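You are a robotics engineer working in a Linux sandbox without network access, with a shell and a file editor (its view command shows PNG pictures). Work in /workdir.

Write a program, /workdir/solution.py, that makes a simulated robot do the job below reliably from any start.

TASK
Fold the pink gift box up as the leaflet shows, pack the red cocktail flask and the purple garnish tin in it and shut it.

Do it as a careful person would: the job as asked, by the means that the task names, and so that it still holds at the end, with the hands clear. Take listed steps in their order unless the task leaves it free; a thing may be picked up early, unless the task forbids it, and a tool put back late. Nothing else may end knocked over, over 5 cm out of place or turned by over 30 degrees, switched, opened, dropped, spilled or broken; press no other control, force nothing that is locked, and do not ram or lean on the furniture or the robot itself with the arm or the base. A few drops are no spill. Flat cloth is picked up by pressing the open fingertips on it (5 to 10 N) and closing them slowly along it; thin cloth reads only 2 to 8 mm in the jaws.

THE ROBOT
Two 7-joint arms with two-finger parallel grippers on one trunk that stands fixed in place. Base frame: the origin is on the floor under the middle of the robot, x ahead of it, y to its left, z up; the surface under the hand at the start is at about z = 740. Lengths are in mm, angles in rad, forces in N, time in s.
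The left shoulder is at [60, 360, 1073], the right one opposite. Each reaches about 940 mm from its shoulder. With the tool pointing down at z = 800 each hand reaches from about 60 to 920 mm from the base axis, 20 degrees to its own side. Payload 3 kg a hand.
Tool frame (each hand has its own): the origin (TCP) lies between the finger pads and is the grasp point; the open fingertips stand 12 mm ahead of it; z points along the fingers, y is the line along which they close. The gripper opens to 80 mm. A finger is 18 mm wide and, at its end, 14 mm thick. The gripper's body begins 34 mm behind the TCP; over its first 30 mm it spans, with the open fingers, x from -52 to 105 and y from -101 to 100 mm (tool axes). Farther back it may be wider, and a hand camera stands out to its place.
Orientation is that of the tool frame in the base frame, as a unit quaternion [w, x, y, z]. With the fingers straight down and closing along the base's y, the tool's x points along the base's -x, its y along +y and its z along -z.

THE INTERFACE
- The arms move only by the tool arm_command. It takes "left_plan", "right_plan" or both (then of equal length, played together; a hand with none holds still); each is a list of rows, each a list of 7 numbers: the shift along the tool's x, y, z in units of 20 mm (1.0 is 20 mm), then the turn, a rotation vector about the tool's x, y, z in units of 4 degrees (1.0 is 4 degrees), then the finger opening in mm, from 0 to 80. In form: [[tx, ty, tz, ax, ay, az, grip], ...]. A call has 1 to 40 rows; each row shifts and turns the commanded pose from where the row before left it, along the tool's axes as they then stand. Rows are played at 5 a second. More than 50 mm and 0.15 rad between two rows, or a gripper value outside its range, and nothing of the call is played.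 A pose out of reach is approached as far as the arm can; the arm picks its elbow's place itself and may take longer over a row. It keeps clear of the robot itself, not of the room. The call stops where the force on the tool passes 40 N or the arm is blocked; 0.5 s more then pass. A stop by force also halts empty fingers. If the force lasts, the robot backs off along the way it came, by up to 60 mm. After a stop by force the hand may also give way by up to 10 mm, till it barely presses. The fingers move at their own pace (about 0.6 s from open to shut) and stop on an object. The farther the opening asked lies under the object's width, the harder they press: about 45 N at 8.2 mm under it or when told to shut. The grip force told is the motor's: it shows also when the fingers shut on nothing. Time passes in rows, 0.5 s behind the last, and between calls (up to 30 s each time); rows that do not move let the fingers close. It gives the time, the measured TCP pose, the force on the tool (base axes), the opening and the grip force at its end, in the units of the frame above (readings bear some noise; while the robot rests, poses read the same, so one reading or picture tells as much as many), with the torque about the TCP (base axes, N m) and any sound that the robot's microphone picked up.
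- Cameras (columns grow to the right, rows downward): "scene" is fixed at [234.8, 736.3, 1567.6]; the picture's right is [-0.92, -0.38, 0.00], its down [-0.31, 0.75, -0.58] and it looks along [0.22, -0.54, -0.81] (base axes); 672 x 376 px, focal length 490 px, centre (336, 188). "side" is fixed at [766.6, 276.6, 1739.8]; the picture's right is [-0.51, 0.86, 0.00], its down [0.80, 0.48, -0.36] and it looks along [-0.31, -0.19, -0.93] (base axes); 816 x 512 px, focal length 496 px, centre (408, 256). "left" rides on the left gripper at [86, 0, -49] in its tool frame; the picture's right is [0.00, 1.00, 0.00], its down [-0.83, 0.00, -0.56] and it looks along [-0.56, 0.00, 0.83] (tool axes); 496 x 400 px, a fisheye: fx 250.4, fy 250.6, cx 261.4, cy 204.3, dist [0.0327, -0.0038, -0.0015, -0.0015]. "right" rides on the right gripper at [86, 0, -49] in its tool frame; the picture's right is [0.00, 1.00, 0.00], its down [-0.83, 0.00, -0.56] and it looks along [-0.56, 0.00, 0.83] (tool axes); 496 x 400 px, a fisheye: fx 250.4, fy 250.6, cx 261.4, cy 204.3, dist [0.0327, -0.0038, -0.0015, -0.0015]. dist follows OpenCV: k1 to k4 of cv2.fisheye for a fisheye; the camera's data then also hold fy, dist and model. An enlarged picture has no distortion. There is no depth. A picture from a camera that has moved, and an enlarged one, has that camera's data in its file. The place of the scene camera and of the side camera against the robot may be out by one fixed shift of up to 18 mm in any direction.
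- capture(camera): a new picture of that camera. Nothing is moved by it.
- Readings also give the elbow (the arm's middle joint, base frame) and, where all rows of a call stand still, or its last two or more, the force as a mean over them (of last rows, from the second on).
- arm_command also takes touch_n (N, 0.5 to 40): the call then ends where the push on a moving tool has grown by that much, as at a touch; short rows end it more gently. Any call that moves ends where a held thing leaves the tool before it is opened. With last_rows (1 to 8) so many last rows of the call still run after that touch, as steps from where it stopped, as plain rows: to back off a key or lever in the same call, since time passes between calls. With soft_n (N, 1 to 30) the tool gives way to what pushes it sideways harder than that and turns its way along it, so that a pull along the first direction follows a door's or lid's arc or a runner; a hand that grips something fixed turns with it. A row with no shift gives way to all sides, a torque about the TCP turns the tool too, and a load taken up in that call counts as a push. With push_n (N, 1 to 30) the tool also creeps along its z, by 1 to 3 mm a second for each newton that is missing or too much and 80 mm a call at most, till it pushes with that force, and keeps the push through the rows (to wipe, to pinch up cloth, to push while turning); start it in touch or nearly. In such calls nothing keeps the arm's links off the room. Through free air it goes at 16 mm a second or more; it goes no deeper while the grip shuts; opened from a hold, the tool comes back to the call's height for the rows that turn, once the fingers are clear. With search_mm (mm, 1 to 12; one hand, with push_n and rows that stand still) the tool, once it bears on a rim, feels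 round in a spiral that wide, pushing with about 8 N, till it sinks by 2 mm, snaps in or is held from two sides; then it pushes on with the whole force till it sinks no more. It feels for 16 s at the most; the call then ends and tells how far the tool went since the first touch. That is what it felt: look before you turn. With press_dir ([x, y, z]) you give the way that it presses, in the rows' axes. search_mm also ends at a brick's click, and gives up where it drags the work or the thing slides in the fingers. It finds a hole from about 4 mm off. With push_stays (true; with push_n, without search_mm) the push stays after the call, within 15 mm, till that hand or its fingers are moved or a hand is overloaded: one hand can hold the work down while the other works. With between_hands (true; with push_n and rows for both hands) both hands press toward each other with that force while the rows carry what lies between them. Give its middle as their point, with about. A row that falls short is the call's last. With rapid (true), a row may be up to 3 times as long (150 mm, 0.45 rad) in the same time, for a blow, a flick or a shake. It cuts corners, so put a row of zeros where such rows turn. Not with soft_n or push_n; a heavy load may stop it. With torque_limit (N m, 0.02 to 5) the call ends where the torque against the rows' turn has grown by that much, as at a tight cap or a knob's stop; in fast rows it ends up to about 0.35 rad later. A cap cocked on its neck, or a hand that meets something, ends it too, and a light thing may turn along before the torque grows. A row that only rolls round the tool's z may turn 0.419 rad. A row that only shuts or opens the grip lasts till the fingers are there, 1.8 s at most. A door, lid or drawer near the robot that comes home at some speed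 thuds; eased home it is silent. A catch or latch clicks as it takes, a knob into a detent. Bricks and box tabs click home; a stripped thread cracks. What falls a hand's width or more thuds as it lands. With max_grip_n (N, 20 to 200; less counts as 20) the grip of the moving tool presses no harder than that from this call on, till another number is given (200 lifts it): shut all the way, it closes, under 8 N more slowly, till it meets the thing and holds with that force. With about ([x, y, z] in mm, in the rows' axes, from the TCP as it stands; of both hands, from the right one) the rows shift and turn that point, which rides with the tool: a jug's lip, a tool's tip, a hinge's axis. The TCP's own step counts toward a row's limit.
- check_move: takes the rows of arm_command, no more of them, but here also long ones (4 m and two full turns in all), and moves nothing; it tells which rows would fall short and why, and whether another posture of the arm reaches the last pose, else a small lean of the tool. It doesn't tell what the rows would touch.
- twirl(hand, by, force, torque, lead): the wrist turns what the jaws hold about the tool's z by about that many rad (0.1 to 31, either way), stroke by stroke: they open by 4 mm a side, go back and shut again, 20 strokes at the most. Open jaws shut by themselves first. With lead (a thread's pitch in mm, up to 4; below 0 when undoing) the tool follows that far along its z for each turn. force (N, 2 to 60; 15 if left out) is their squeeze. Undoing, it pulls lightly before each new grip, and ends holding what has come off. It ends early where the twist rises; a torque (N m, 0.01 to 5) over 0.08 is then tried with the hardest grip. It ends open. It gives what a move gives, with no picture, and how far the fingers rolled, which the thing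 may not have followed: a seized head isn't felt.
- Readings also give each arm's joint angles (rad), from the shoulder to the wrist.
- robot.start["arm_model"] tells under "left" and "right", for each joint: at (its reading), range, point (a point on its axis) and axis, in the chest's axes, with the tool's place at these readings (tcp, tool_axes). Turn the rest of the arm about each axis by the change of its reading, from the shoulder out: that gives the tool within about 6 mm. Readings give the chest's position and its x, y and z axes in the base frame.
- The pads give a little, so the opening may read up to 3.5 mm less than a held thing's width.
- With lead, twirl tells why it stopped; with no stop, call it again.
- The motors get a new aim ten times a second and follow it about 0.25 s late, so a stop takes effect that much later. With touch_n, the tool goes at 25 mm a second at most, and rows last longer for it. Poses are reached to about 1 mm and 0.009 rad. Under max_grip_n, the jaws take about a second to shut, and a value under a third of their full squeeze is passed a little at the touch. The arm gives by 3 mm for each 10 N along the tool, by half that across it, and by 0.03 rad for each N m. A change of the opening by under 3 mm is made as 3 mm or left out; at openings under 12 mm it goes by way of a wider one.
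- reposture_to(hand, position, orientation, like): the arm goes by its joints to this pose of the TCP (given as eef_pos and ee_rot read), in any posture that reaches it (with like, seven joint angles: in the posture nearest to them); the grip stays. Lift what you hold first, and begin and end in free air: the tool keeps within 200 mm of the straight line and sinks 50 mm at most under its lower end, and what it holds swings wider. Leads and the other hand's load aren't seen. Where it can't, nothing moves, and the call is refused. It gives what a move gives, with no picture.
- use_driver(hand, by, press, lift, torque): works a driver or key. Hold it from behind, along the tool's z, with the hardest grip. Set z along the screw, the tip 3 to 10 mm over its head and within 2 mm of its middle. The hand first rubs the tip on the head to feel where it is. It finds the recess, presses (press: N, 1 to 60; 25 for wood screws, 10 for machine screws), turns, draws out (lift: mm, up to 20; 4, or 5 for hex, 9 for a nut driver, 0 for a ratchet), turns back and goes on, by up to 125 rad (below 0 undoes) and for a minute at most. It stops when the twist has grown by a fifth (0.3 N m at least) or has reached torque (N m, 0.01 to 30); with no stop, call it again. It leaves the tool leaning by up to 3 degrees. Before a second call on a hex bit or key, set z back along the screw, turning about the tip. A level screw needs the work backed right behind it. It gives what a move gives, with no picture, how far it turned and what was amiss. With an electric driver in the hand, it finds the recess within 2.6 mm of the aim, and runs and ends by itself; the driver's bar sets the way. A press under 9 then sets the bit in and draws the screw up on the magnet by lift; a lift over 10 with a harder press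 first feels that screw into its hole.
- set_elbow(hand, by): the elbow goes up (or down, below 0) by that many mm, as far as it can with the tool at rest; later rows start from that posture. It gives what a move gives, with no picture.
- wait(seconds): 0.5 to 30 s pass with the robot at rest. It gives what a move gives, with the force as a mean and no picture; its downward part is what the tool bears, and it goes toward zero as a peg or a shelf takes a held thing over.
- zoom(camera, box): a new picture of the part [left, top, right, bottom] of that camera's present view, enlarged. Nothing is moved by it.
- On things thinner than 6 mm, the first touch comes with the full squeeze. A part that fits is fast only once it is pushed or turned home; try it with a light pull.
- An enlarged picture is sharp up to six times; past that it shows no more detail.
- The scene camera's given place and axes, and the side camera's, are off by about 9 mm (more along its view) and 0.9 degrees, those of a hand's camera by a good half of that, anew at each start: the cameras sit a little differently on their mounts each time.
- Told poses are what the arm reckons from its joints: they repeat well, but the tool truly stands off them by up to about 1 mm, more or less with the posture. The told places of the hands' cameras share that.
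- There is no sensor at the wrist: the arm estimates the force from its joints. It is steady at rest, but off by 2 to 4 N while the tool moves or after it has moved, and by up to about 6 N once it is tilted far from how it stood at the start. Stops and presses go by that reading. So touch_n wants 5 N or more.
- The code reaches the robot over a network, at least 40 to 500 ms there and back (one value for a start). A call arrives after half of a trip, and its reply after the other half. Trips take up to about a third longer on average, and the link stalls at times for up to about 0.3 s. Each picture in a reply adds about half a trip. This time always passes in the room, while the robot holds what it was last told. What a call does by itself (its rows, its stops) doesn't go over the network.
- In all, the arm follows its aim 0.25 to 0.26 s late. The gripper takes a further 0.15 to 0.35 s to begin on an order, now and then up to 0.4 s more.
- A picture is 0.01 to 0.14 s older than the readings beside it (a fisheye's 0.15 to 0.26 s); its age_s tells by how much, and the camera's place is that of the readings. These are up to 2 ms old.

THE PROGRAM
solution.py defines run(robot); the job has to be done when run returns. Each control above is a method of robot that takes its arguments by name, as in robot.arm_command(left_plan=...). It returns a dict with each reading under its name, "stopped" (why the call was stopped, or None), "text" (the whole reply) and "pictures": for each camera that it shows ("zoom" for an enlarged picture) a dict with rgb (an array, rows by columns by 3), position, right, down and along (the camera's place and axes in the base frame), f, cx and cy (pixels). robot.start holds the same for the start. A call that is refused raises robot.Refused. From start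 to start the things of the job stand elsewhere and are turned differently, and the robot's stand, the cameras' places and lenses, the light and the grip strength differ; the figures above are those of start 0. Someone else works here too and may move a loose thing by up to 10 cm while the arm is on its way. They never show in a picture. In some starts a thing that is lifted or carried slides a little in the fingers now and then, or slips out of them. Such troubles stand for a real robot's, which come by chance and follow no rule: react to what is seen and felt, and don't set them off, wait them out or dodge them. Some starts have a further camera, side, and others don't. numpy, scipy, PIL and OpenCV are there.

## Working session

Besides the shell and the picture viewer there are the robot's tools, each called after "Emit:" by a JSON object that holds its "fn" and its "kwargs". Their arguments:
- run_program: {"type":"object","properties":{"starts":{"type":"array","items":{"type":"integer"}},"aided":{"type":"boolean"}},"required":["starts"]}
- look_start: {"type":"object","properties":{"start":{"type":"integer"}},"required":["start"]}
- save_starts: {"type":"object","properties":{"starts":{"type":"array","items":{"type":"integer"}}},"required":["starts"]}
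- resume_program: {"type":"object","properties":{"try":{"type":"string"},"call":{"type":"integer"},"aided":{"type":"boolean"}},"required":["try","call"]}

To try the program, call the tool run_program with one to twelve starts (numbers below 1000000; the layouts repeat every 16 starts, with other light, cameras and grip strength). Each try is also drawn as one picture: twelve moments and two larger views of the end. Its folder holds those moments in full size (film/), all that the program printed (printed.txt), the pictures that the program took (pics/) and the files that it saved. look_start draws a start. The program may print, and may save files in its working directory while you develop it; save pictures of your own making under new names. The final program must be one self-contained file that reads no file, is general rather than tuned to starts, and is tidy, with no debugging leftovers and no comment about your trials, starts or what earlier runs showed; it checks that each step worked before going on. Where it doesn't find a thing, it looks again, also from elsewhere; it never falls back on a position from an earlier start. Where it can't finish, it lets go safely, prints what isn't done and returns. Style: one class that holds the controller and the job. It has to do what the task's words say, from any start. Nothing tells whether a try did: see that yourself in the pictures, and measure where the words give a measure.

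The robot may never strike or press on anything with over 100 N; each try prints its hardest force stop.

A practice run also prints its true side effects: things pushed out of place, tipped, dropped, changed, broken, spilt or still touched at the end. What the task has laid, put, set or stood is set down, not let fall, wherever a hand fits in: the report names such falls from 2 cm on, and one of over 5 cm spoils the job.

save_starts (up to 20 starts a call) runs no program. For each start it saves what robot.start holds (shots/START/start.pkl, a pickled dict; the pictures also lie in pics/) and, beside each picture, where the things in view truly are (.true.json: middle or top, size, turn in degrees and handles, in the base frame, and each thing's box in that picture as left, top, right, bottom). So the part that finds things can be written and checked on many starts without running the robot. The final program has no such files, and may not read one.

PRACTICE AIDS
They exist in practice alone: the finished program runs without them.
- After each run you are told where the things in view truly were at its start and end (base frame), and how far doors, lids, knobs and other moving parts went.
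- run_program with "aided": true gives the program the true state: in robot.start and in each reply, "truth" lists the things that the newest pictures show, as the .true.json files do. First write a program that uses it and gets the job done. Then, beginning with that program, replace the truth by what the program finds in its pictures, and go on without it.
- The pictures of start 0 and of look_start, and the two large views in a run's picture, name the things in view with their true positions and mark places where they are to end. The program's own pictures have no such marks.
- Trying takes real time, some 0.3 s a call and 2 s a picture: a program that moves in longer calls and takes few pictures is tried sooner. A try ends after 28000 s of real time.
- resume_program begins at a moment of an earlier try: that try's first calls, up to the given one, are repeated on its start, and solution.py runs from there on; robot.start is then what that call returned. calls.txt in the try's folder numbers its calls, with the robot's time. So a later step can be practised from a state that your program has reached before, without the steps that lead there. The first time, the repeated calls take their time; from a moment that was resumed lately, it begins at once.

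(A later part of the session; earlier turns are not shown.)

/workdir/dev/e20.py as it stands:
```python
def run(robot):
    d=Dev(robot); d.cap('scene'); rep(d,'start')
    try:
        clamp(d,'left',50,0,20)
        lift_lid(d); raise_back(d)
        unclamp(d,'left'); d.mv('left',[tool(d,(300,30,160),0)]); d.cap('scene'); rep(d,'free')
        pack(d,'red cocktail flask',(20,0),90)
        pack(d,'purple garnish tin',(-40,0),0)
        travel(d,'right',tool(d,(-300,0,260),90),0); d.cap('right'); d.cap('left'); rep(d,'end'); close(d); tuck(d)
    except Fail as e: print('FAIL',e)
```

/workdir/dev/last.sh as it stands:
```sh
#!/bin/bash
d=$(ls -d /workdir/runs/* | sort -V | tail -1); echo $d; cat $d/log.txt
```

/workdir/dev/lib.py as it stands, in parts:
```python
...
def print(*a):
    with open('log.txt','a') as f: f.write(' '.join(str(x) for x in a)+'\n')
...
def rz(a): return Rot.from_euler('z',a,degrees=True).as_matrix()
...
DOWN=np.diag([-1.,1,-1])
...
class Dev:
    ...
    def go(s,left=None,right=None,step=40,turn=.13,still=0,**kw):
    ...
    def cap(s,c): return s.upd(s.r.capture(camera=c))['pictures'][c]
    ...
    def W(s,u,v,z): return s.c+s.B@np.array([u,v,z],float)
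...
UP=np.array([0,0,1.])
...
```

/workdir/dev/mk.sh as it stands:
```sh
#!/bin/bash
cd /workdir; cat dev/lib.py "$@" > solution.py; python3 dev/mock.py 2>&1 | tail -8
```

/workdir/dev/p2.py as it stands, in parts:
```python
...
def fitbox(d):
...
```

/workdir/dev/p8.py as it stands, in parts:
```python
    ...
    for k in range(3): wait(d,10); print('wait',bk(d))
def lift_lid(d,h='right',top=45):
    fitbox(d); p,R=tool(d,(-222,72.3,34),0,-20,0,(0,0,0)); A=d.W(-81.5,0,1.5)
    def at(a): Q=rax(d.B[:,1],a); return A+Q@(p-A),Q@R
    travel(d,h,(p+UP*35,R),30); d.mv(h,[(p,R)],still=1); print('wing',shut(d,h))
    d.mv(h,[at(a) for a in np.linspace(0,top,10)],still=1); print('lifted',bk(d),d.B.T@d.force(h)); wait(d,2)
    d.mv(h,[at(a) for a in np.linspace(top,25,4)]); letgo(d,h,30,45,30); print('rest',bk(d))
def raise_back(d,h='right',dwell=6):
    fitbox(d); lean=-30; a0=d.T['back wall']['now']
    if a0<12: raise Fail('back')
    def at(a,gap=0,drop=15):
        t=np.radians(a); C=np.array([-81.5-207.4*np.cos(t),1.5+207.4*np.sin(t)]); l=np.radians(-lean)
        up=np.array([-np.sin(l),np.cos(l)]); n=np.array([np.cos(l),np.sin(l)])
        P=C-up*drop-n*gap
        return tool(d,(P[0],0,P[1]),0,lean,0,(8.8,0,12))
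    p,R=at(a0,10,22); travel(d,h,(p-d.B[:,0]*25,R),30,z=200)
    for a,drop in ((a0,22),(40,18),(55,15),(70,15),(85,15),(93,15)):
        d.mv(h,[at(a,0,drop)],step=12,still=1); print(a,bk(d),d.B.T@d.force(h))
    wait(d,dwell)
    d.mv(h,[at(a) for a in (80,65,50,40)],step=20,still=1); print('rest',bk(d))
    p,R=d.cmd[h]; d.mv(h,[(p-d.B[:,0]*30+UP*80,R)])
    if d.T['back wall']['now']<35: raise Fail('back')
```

Emit:
{"fn": "resume_program", "kwargs": {"try": "036_start10", "call": 201, "aided": true}}

```text
start 10: the program ran to its end; ended at 447 s after 16 calls; force stops 0; side effects: gift box right side is still touched; picture: runs/039_start10/film.png
truly, at the start (base frame, mm): pink gift box middle [651.0, 149.0, 741.0], turned -165.0 degrees; red cocktail flask middle [637.0, -246.0, 749.0], turned -106.0 degrees; pink gift box inside top [651.0, 147.0, 743.0], turned -165.0 degrees; purple garnish tin middle [806.0, -267.0, 748.0], turned 112.0 degrees; pink gift box right front ear middle [524.0, 226.0, 741.0], turned to -0.0 degrees (shut 90.0, open 0.0); pink gift box wall top middle [615.0, 282.0, 741.0], turned to -0.0 degrees (shut 90.0, open 0.0); pink gift box front wall middle [623.0, 253.0, 741.0], turned to -0.0 degrees (shut 90.0, open 0.0); pink gift box inner wall middle [607.0, 311.0, 741.0], turned to -0.0 degrees (shut 90.0, open 0.0); pink gift box right side middle [551.0, 122.0, 741.0], turned to -0.0 degrees (shut 90.0, open 0.0); pink gift box left front ear middle [723.0, 279.0, 741.0], turned to -0.0 degrees (shut 90.0, open 0.0); pink gift box right lid wing middle [617.0, -82.0, 741.0], turned to 0.0 degrees (shut 90.0, open 0.0); pink gift box lid flap middle [731.0, -150.0, 741.0], turned to 0.0 degrees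 (shut 90.0, open 0.0); pink gift box left side middle [751.0, 176.0, 741.0], turned to -0.0 degrees (shut 90.0, open 0.0); pink gift box right back ear middle [579.0, 18.0, 741.0], turned to 0.0 degrees (shut 90.0, open 0.0); pink gift box lid middle [706.0, -55.0, 741.0], turned to 0.0 degrees (shut 90.0, open 0.0); pink gift box back wall middle [679.0, 44.0, 741.0], turned to -0.0 degrees (shut 90.0, open 0.0)
truly, at the end (base frame, mm): pink gift box middle [558.0, 183.0, 742.0], turned -180.0 degrees; red cocktail flask middle [637.0, -246.0, 749.0], turned -106.0 degrees; pink gift box inside top [558.0, 181.0, 743.0], turned -180.0 degrees; purple garnish tin middle [806.0, -267.0, 748.0], turned 112.0 degrees; pink gift box right side middle [482.0, 182.0, 768.0], turned to 89.8 degrees (shut 90.0, open 0.0); pink gift box inner wall middle [558.0, 257.0, 768.0], turned to 87.0 degrees (shut 90.0, open 0.0); pink gift box wall top middle [558.0, 261.0, 794.0], turned to 92.2 degrees (shut 90.0, open 0.0); pink gift box front wall middle [558.0, 265.0, 768.0], turned to 89.5 degrees (shut 90.0, open 0.0); pink gift box right lid wing middle [488.0, -27.0, 784.0], turned to 89.9 degrees (shut 90.0, open 0.0); pink gift box right back ear middle [512.0, 102.0, 768.0], turned to 86.2 degrees (shut 90.0, open 0.0); pink gift box lid middle [560.0, -27.0, 764.0], turned to -1.6 degrees (shut 90.0, open 0.0); pink gift box left side middle [635.0, 183.0, 768.0], turned to 89.4 degrees (shut 90.0, open 0.0); pink gift box lid flap middle [561.0, -114.0, 794.0], turned to 48.4 degrees (shut 90.0, open 0.0); pink gift box back wall middle [559.0, 75.0, 746.0], turned to 10.7 degrees (shut 90.0, open 0.0); pink gift box left back ear middle [606.0, 102.0, 768.0], turned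 to 84.1 degrees (shut 90.0, open 0.0); pink gift box left lid wing middle [634.0, -26.0, 784.0], turned to 85.3 degrees (shut 90.0, open 0.0)
truly, parts that move: pink gift box right front ear turns from 90 (shut) to 0 (open) degrees: -0 at the start, -0 to 89.6 on the way, 89.6 at the end; pink gift box wall top turns from 90 (shut) to 0 (open) degrees: -0 at the start, -0 to 92.7 on the way, 92.2 at the end; pink gift box front wall turns from 90 (shut) to 0 (open) degrees: -0 at the start, -0 to 89.5 on the way, 89.5 at the end; pink gift box inner wall turns from 90 (shut) to 0 (open) degrees: -0 at the start, -0 to 87 on the way, 87 at the end; pink gift box right side turns from 90 (shut) to 0 (open) degrees: -0 at the start, -0 to 89.9 on the way, 89.8 at the end; pink gift box left front ear turns from 90 (shut) to 0 (open) degrees: -0 at the start, -0 to -0 on the way, -0 at the end; pink gift box right lid wing turns from 90 (shut) to 0 (open) degrees: 0 at the start, 0 to 90.2 on the way, 89.9 at the end; pink gift box lid flap turns from 90 (shut) to 0 (open) degrees: 0 at the start, 0 to 48.5 on the way, 48.4 at the end
```

```bash
cd /workdir; dev/last.sh
```

```text
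/workdir/runs/039_start10
[416] start bw=-0 fw=90 iw=86 lbe=82 llw=85 ls=90 l=0 lf=48 rbe=86 rlw=90 rs=90 wt=93 | box [556.4 182.4] 90.2 0 742.0
grab 89.5 2.6 35.1 [-0.1 -0.1  0. ] box [557.0, 183.0, 742.0] -180.0 0
[427] clamped [ 0.5  2.  12.9] bw=-0 fw=90 iw=86 lbe=82 llw=85 ls=90 l=0 lf=48 rbe=86 rfe=90 rlw=90 rs=90 wt=93 | box [557.6 182.4] 90.4 0 742.0
wing 2.6
lifted bw=40 lid=5 flap=48 lw=85 rw=90 lbe=82 rbe=86 box [558.0, 182.0, 742.0] -180.0 1 [-4.   0.5  1.4]
rest bw=11 lid=-2 flap=48 lw=85 rw=90 lbe=84 rbe=86 box [558.0, 183.0, 742.0] -180.0 0
FAIL back
```

```bash
cd /workdir; sed -i "s/def lift_lid(d,h='right',top=45)/def lift_lid(d,h='right',top=55)/; s/(-222,72.3,34),0,-20/(-222,72.3,34),0,-25/; s/if a0<12/if a0<8/" dev/p8.py
dev/mk.sh dev/p2.py dev/p3.py dev/p4.py dev/p5.py dev/p6.py dev/p7.py dev/p8.py dev/e20.py
```

```text
mock ok 12 24
```

Emit:
{"fn": "resume_program", "kwargs": {"try": "036_start10", "call": 201, "aided": true}}

```text
start 10: the program ran to its end; ended at 623 s after 107 calls; force stops 0; side effects: none; picture: runs/040_start10/film.png
truly, at the start (base frame, mm): pink gift box middle [651.0, 149.0, 741.0], turned -165.0 degrees; red cocktail flask middle [637.0, -246.0, 749.0], turned -106.0 degrees; pink gift box inside top [651.0, 147.0, 743.0], turned -165.0 degrees; purple garnish tin middle [806.0, -267.0, 748.0], turned 112.0 degrees; pink gift box right front ear middle [524.0, 226.0, 741.0], turned to -0.0 degrees (shut 90.0, open 0.0); pink gift box wall top middle [615.0, 282.0, 741.0], turned to -0.0 degrees (shut 90.0, open 0.0); pink gift box front wall middle [623.0, 253.0, 741.0], turned to -0.0 degrees (shut 90.0, open 0.0); pink gift box inner wall middle [607.0, 311.0, 741.0], turned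 to -0.0 degrees (shut 90.0, open 0.0); pink gift box right side middle [551.0, 122.0, 741.0], turned to -0.0 degrees (shut 90.0, open 0.0); pink gift box left front ear middle [723.0, 279.0, 741.0], turned to -0.0 degrees (shut 90.0, open 0.0); pink gift box right lid wing middle [617.0, -82.0, 741.0], turned to 0.0 degrees (shut 90.0, open 0.0); pink gift box lid flap middle [731.0, -150.0, 741.0], turned to 0.0 degrees (shut 90.0, open 0.0); pink gift box left side middle [751.0, 176.0, 741.0], turned to -0.0 degrees (shut 90.0, open 0.0); pink gift box right back ear middle [579.0, 18.0, 741.0], turned to 0.0 degrees (shut 90.0, open 0.0); pink gift box lid middle [706.0, -55.0, 741.0], turned to 0.0 degrees (shut 90.0, open 0.0); pink gift box back wall middle [679.0, 44.0, 741.0], turned to -0.0 degrees (shut 90.0, open 0.0)
truly, at the end (base frame, mm): pink gift box middle [559.0, 189.0, 741.0], turned -180.0 degrees; purple garnish tin middle [559.0, 148.0, 751.0], turned 23.0 degrees; pink gift box wall top middle [559.0, 268.0, 794.0], turned to 92.0 degrees (shut 90.0, open 0.0); pink gift box lid middle [559.0, 182.0, 792.0], turned to 93.9 degrees (shut 90.0, open 0.0); pink gift box front wall middle [559.0, 271.0, 768.0], turned to 89.5 degrees (shut 90.0, open 0.0); pink gift box back wall middle [560.0, 107.0, 768.0], turned to 87.7 degrees (shut 90.0, open 0.0); pink gift box inner wall middle [559.0, 264.0, 768.0], turned to 87.2 degrees (shut 90.0, open 0.0); pink gift box lid flap middle [559.0, 260.0, 768.0], turned to 85.9 degrees (shut 90.0, open 0.0); pink gift box right front ear middle [512.0, 268.0, 768.0], turned to 89.6 degrees (shut 90.0, open 0.0); pink gift box right back ear middle [513.0, 111.0, 768.0], turned to 89.5 degrees (shut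 90.0, open 0.0); pink gift box right lid wing middle [487.0, 185.0, 772.0], turned to 89.5 degrees (shut 90.0, open 0.0); pink gift box left lid wing middle [632.0, 185.0, 772.0], turned to 88.0 degrees (shut 90.0, open 0.0); pink gift box right side middle [483.0, 189.0, 768.0], turned to 90.0 degrees (shut 90.0, open 0.0); pink gift box left side middle [636.0, 190.0, 768.0], turned to 89.5 degrees (shut 90.0, open 0.0); leaflet middle [894.0, 390.0, 873.0], turned -90.0 degrees; red oak chip tin middle [545.0, 720.0, 763.0], turned -90.0 degrees
truly, parts that move: pink gift box right front ear turns from 90 (shut) to 0 (open) degrees: -0 at the start, -0 to 89.6 on the way, 89.6 at the end; pink gift box wall top turns from 90 (shut) to 0 (open) degrees: -0 at the start, -0 to 92.7 on the way, 92 at the end; pink gift box front wall turns from 90 (shut) to 0 (open) degrees: -0 at the start, -0 to 89.5 on the way, 89.5 at the end; pink gift box inner wall turns from 90 (shut) to 0 (open) degrees: -0 at the start, -0 to 87.2 on the way, 87.2 at the end; pink gift box right side turns from 90 (shut) to 0 (open) degrees: -0 at the start, -0 to 90.1 on the way, 90 at the end; pink gift box left front ear turns from 90 (shut) to 0 (open) degrees: -0 at the start, -0 to -0 on the way, -0 at the end; pink gift box right lid wing turns from 90 (shut) to 0 (open) degrees: 0 at the start, 0 to 90.3 on the way, 89.5 at the end; pink gift box lid flap turns from 90 (shut) to 0 (open) degrees: 0 at the start, 0 to 99.9 on the way, 85.9 at the end
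```

```bash
cd /workdir; dev/last.sh
```

```text
/workdir/runs/040_start10
[416] start bw=-0 fw=90 iw=86 lbe=82 llw=85 ls=90 l=0 lf=48 rbe=86 rlw=90 rs=90 wt=93 | box [556.4 182.4] 90.2 0 742.0
grab 89.5 2.6 35.0 [-0.2 -0.2 -0.1] box [557.0, 183.0, 742.0] -180.0 0
[427] clamped [ 2.4  2.4 10.5] bw=0 fw=90 iw=86 lbe=82 llw=85 ls=90 l=0 lf=48 rbe=86 rfe=90 rlw=90 rs=90 wt=93 | box [557.4 182.7] 90.3 0 741.0
wing 2.6
lifted bw=52 lid=3 flap=48 lw=85 rw=90 lbe=82 rbe=87 box [558.0, 182.0, 742.0] -180.0 0 [-3.3 -1.   3.1]
rest bw=18 lid=-1 flap=48 lw=85 rw=90 lbe=82 rbe=87 box [558.0, 183.0, 742.0] -180.0 0
18.4 bw=21 lid=0 flap=49 lw=85 rw=90 lbe=82 rbe=87 box [558.0, 183.0, 742.0] -180.0 0 [ 1.3  1.1 -0.9]
40 bw=37 lid=4 flap=48 lw=85 rw=90 lbe=82 rbe=87 box [558.0, 183.0, 742.0] -180.0 0 [-0.4  0.  -1.8]
55 bw=49 lid=8 flap=48 lw=85 rw=90 lbe=82 rbe=87 box [558.0, 183.0, 742.0] -180.0 0 [ 0.4  0.6 -1.5]
70 bw=64 lid=9 flap=48 lw=85 rw=90 lbe=82 rbe=88 box [558.0, 183.0, 742.0] -180.0 0 [-0.4  1.5  0.5]
85 bw=81 lid=9 flap=48 lw=85 rw=90 lbe=82 rbe=89 box [558.0, 183.0, 742.0] -179.0 0 [ 0.   1.2 -0.3]
93 bw=89 lid=9 flap=48 lw=85 rw=90 lbe=82 rbe=90 box [558.0, 183.0, 742.0] -179.0 0 [ 1.3  0.3 -0.9]
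rest bw=40 lid=0 flap=48 lw=85 rw=90 lbe=82 rbe=87 box [558.0, 183.0, 741.0] -180.0 0
[478] free bw=40 fw=90 iw=87 lbe=86 llw=85 ls=89 l=0 lf=48 rbe=87 rfe=90 rlw=90 rs=90 wt=92 | box [558.  182.3] 90.0 0 741.0
red cocktail flask w 51.5 51.5 34.6 [-0.9 -0.7 -0.4] [636.0, -247.0, 809.0] 0
2 [ 0.4  1.4 -0.1] [558.0, 201.0, 752.0]
0 [-0.4 -0.2  4.3] [558.0, 202.0, 752.0]
-1 [-0.3  0.3  4.5] [558.0, 202.0, 752.0]
[20.7 -0.1 12. ] -90.0 0 bw=40 lid=-0 flap=48 lw=85 rw=90 lbe=86 rbe=87 box [558.0, 184.0, 741.0] -180.0 0
purple garnish tin w 50.6 50.6 35.3 [-0.2 -0.7 -0.3] [806.0, -267.0, 808.0] 0
2 [-0.5 -0.1 -0.5] [558.0, 144.0, 752.0]
0 [-0.9 -1.3  4.1] [558.0, 144.0, 751.0]
-1 [ 0.2 -0.2  5.5] [558.0, 144.0, 751.0]
[-40.4   0.6  11. ] 23.0 0 bw=40 lid=-0 flap=48 lw=85 rw=90 lbe=86 rbe=87 box [558.0, 184.0, 741.0] -180.0 0
[527] end bw=40 fw=90 iw=87 lbe=86 llw=85 ls=89 l=-0 lf=48 rbe=87 rfe=90 rlw=90 rs=90 wt=92 | box [558.  184.3] 90.7 0 741.0
grab 89.8 2.6 34.9 [-0.4 -0.1 -0.2] box [558.0, 184.0, 741.0] -179.0 0
[535] clamped [ 1.4  3.6 11.6] bw=40 fw=90 iw=87 lbe=86 llw=85 ls=89 l=-0 lf=48 rbe=87 rfe=90 rlw=90 rs=90 wt=92 | box [558.2 184.4] 90.5 0 741.0
up bw=86 lid=6 flap=49 lw=85 rw=90 lbe=86 rbe=89 box [559.0, 185.0, 741.0] -179.0 0 [ 0.1  0.8 -0.4]
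80 bw=90 lid=9 flap=49 lw=85 rw=90 lbe=86 rbe=90 box [559.0, 185.0, 742.0] -179.0 0 [ 0.2  0.5 -0.9] [-1.7  0.4  9.8]
68 bw=90 lid=21 flap=49 lw=85 rw=90 lbe=90 rbe=90 box [559.0, 185.0, 741.0] -179.0 0 [-1.1  0.7  0.1] [ 0.5  1.5 11.2]
free bw=90 lid=21 flap=49 lw=85 rw=90 lbe=90 rbe=90 box [559.0, 186.0, 741.0] -180.0 0
55 bw=90 lid=34 flap=49 lw=85 rw=90 lbe=90 rbe=90 box [559.0, 188.0, 741.0] -179.0 0 [-0.9  0.9  0.6]
50 bw=90 lid=38 flap=49 lw=85 rw=90 lbe=90 rbe=90 box [559.0, 188.0, 741.0] -179.0 0 [0.9 0.6 0.6]
45 bw=90 lid=43 flap=49 lw=86 rw=90 lbe=90 rbe=90 box [559.0, 188.0, 741.0] -179.0 0 [ 1.8  0.9 -0.8]
38 bw=90 lid=50 flap=49 lw=87 rw=90 lbe=90 rbe=90 box [559.0, 188.0, 741.0] -179.0 0 [0.8 1.4 0.8]
30 bw=90 lid=58 flap=49 lw=88 rw=90 lbe=90 rbe=90 box [559.0, 188.0, 741.0] -179.0 0 [1.3 0.6 1.4]
24 bw=90 lid=65 flap=49 lw=88 rw=90 lbe=90 rbe=90 box [559.0, 188.0, 741.0] -179.0 0 [0.8 1.5 0.5]
20 bw=90 lid=68 flap=48 lw=88 rw=90 lbe=90 rbe=90 box [560.0, 193.0, 741.0] -180.0 0 [-0.1  1.1 -0.6]
flap 60 bw=86 lid=76 flap=57 lw=88 rw=90 lbe=89 rbe=89 box [560.0, 193.0, 741.0] -180.0 0 [ 0.1  1.8 -1.1] [-0.9 -1.1  0.6]
flap 75 bw=86 lid=76 flap=69 lw=88 rw=90 lbe=89 rbe=89 box [560.0, 190.0, 741.0] -180.0 0 [-0.8  1.7 -1.4] [ 1.8 -1.3 -0.2]
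flap 88 bw=86 lid=76 flap=84 lw=88 rw=90 lbe=89 rbe=89 box [560.0, 190.0, 741.0] -180.0 0 [-1.7  2.  -1.5] [ 2.9 -1.7  1.1]
flap 100 bw=86 lid=75 flap=96 lw=88 rw=90 lbe=89 rbe=89 box [560.0, 190.0, 741.0] -179.0 0 [-2.3  2.3 -1.6] [ 3.2 -0.4  0.6]
lower 16 bw=86 lid=77 flap=100 lw=88 rw=90 lbe=89 rbe=89 box [560.0, 189.0, 741.0] -180.0 0 [-2.9  1.6  2.1] [ 3.2 -1.3 -0.1]
lower 12 bw=87 lid=81 flap=95 lw=88 rw=90 lbe=89 rbe=89 box [560.0, 189.0, 741.0] -180.0 0 [-1.4  1.6  1.9] [ 3.3 -1.5  0.1]
lower 9 bw=87 lid=84 flap=92 lw=88 rw=90 lbe=89 rbe=89 box [560.0, 189.0, 741.0] -180.0 0 [-1.5  1.6  2.1] [ 2.6 -0.9  0.3]
off bw=87 lid=84 flap=92 lw=88 rw=90 lbe=89 rbe=89 box [560.0, 189.0, 741.0] -180.0 0
shut 5 bw=87 lid=88 flap=91 lw=88 rw=90 lbe=89 rbe=90 box [559.0, 189.0, 741.0] -180.0 0 [-0.4  1.7  0.2]
shut 2 bw=88 lid=91 flap=89 lw=88 rw=90 lbe=89 rbe=90 box [560.0, 189.0, 741.0] -180.0 0 [-1.2  0.6  0.2]
shut 0 bw=88 lid=93 flap=87 lw=88 rw=90 lbe=90 rbe=90 box [559.0, 189.0, 741.0] -180.0 0 [ 0.4 -0.8  0.2]
shut -1.5 bw=88 lid=94 flap=86 lw=88 rw=90 lbe=90 rbe=90 box [559.0, 189.0, 741.0] -180.0 0 [0.  0.2 1.3]
free bw=88 lid=94 flap=86 lw=88 rw=90 lbe=90 rbe=90 box [559.0, 189.0, 741.0] -180.0 0
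wait bw=88 lid=94 flap=86 lw=88 rw=90 lbe=90 rbe=90 box [559.0, 189.0, 741.0] -180.0 0
wait bw=88 lid=94 flap=86 lw=88 rw=90 lbe=90 rbe=90 box [559.0, 189.0, 741.0] -180.0 0
wait bw=88 lid=94 flap=86 lw=88 rw=90 lbe=90 rbe=90 box [559.0, 189.0, 741.0] -180.0 0
```

View /workdir/runs/040_start10/film.png

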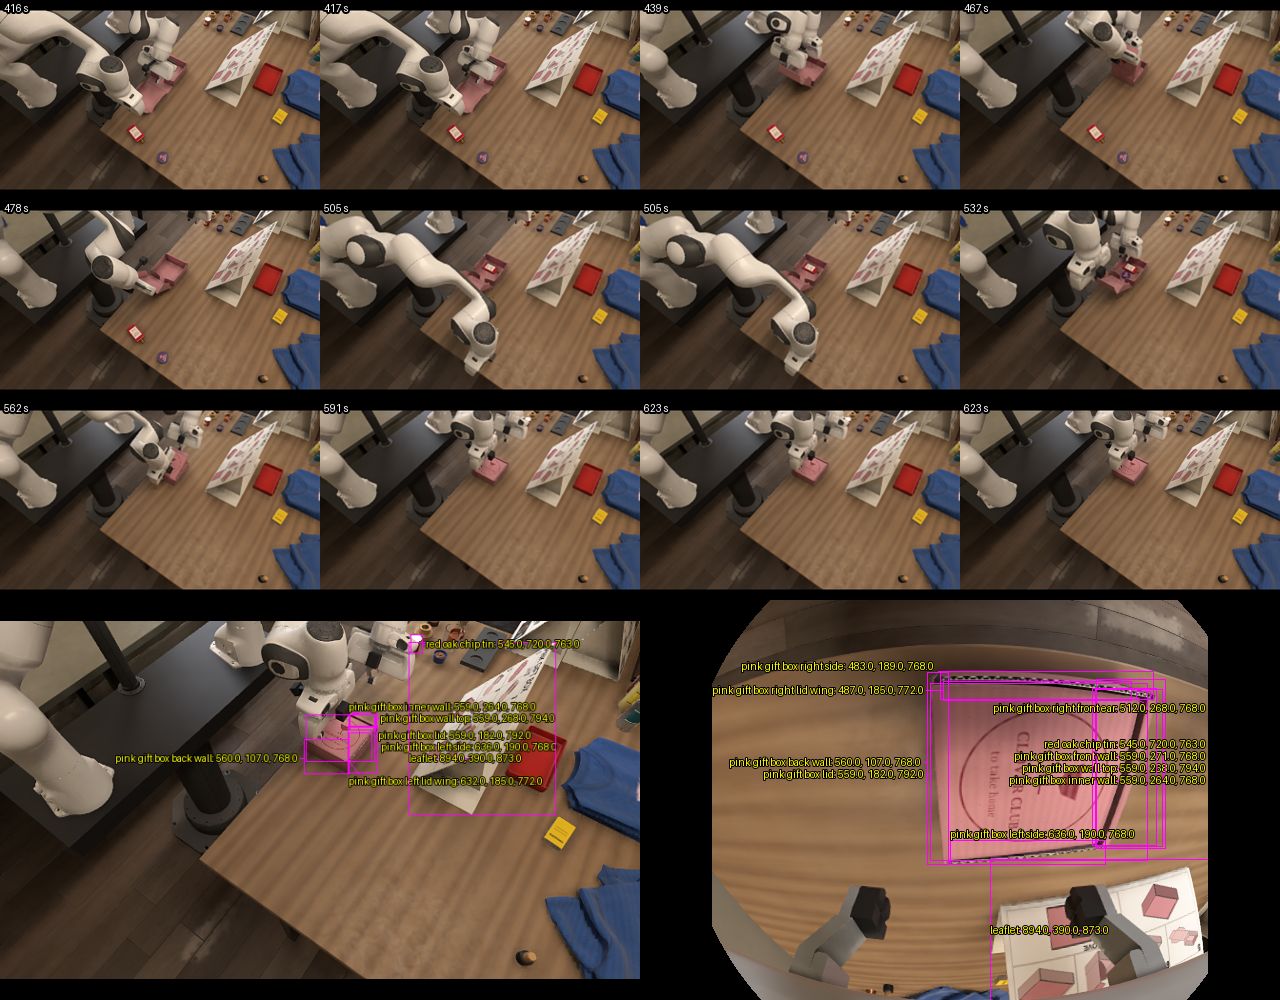

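```bash
cd /workdir
ls runs/040_start10/pics; cat runs/040_start10/calls.txt | sed -n '200,310p' | awk '{printf "%s:%s:%s ", $1,$2,substr($4,1,3)}'
```

```text
251_right.json
251_right.png
252_scene.json
252_scene.png
285_scene.json
285_scene.png
299_right.json
299_right.png
314_right.json
314_right.png
317_right.json
317_right.png
318_left.json
318_left.png
334_left.json
334_left.png
342_left.json
342_left.png
349_left.json
349_left.png
360_left.json
360_left.png
200:416.2:arm 201:416.4:cap 202:416.5:cap 203:416.7:che 204:422.9:arm 205:423.9:arm 206:425.3:arm 207:426.3:arm 208:427.3:arm 209:427.4:che 210:433.6:arm 211:434.7:arm 212:436.5:arm 213:439.3:arm 214:441.9:wai 215:444.8:arm 216:446.2:arm 217:447.4:arm 218:447.5:che 219:450.1:arm 220:451.5:arm 221:453.7:arm 222:455.6:arm 223:457.4:arm 224:459.2:arm 225:460.6:arm 226:467.2:wai 227:470.2:arm 228:471.4:arm 229:472.2:arm 230:473.6:arm 231:474.9:arm 232:477.6:arm 233:477.7:cap 234:477.9:che 235:481.7:arm 236:483.1:arm 237:484.5:arm 238:485.9:arm 239:486.0:che 240:490.8:arm 241:492.6:arm 242:494.0:arm 243:495.2:arm 244:496.2:arm 245:497.9:arm 246:499.5:arm 247:499.6:cap 248:499.7:che 249:504.9:arm 250:506.3:arm 251:507.7:arm 252:509.1:arm 253:509.3:che 254:514.3:arm 255:516.1:arm 256:517.3:arm 257:518.5:arm 258:519.5:arm 259:521.3:arm 260:522.9:arm 261:523.0:cap 262:523.2:che 263:526.8:arm 264:526.9:cap 265:527.1:cap 266:527.2:che 267:530.8:arm 268:531.8:arm 269:533.2:arm 270:534.3:arm 271:535.3:arm 272:535.4:che 273:538.2:arm 274:542.2:arm 275:543.6:arm 276:545.0:arm 277:545.9:arm 278:547.3:arm 279:549.2:arm 280:549.3:cap 281:551.0:arm 282:552.4:arm 283:553.6:arm 284:555.0:arm 285:556.2:arm 286:557.5:arm 287:559.1:arm 288:559.2:cap 289:561.9:arm 290:563.5:arm 291:564.7:arm 292:565.9:arm 293:567.1:arm 294:567.2:cap 295:568.7:arm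 296:570.1:arm 297:571.3:arm 298:573.9:arm 299:575.5:arm 300:576.9:arm 301:578.1:arm 302:579.4:arm 303:588.0:wai 304:591.4:arm 305:591.5:cap 306:602.1:wai 307:612.7:wai 308:623.3:wai 
```

```bash
cd /workdir; cat > dev/e21.py <<'E'
import pickle
def run(robot):
    d=Dev(robot); d.cap('scene'); fitbox(d); T=dict(d.T)
    ends=sorted([d.W(60,0,0),d.W(-230,0,0)],key=lambda p:-p[1]); P={}
    for h,p in zip(('left','right'),ends):
        sh=np.array([60,360 if h=='left' else -360,740.]); p=p-[30,0,0]; r=np.linalg.norm(p-sh); P[h]=sh+(p-sh)*min(1,730/r)
    try:
        for yaw,z in ((0,230),(75,150),(0,100),(-75,150)):
            d.go(**{h:[(P[h]+UP*z,rz(yaw)@DOWN)] for h in P},turn=.14,still=2)
            for h in P: d.cap(h)
    except Fail as e: print('FAIL',e)
    pickle.dump((d.T,d.c,d.yaw),open('truth.pkl','wb')); print(d.c,d.yaw)
E
dev/mk.sh dev/p2.py dev/p3.py dev/p4.py dev/p5.py dev/e21.py
```

```text
mock ok 4 11
```

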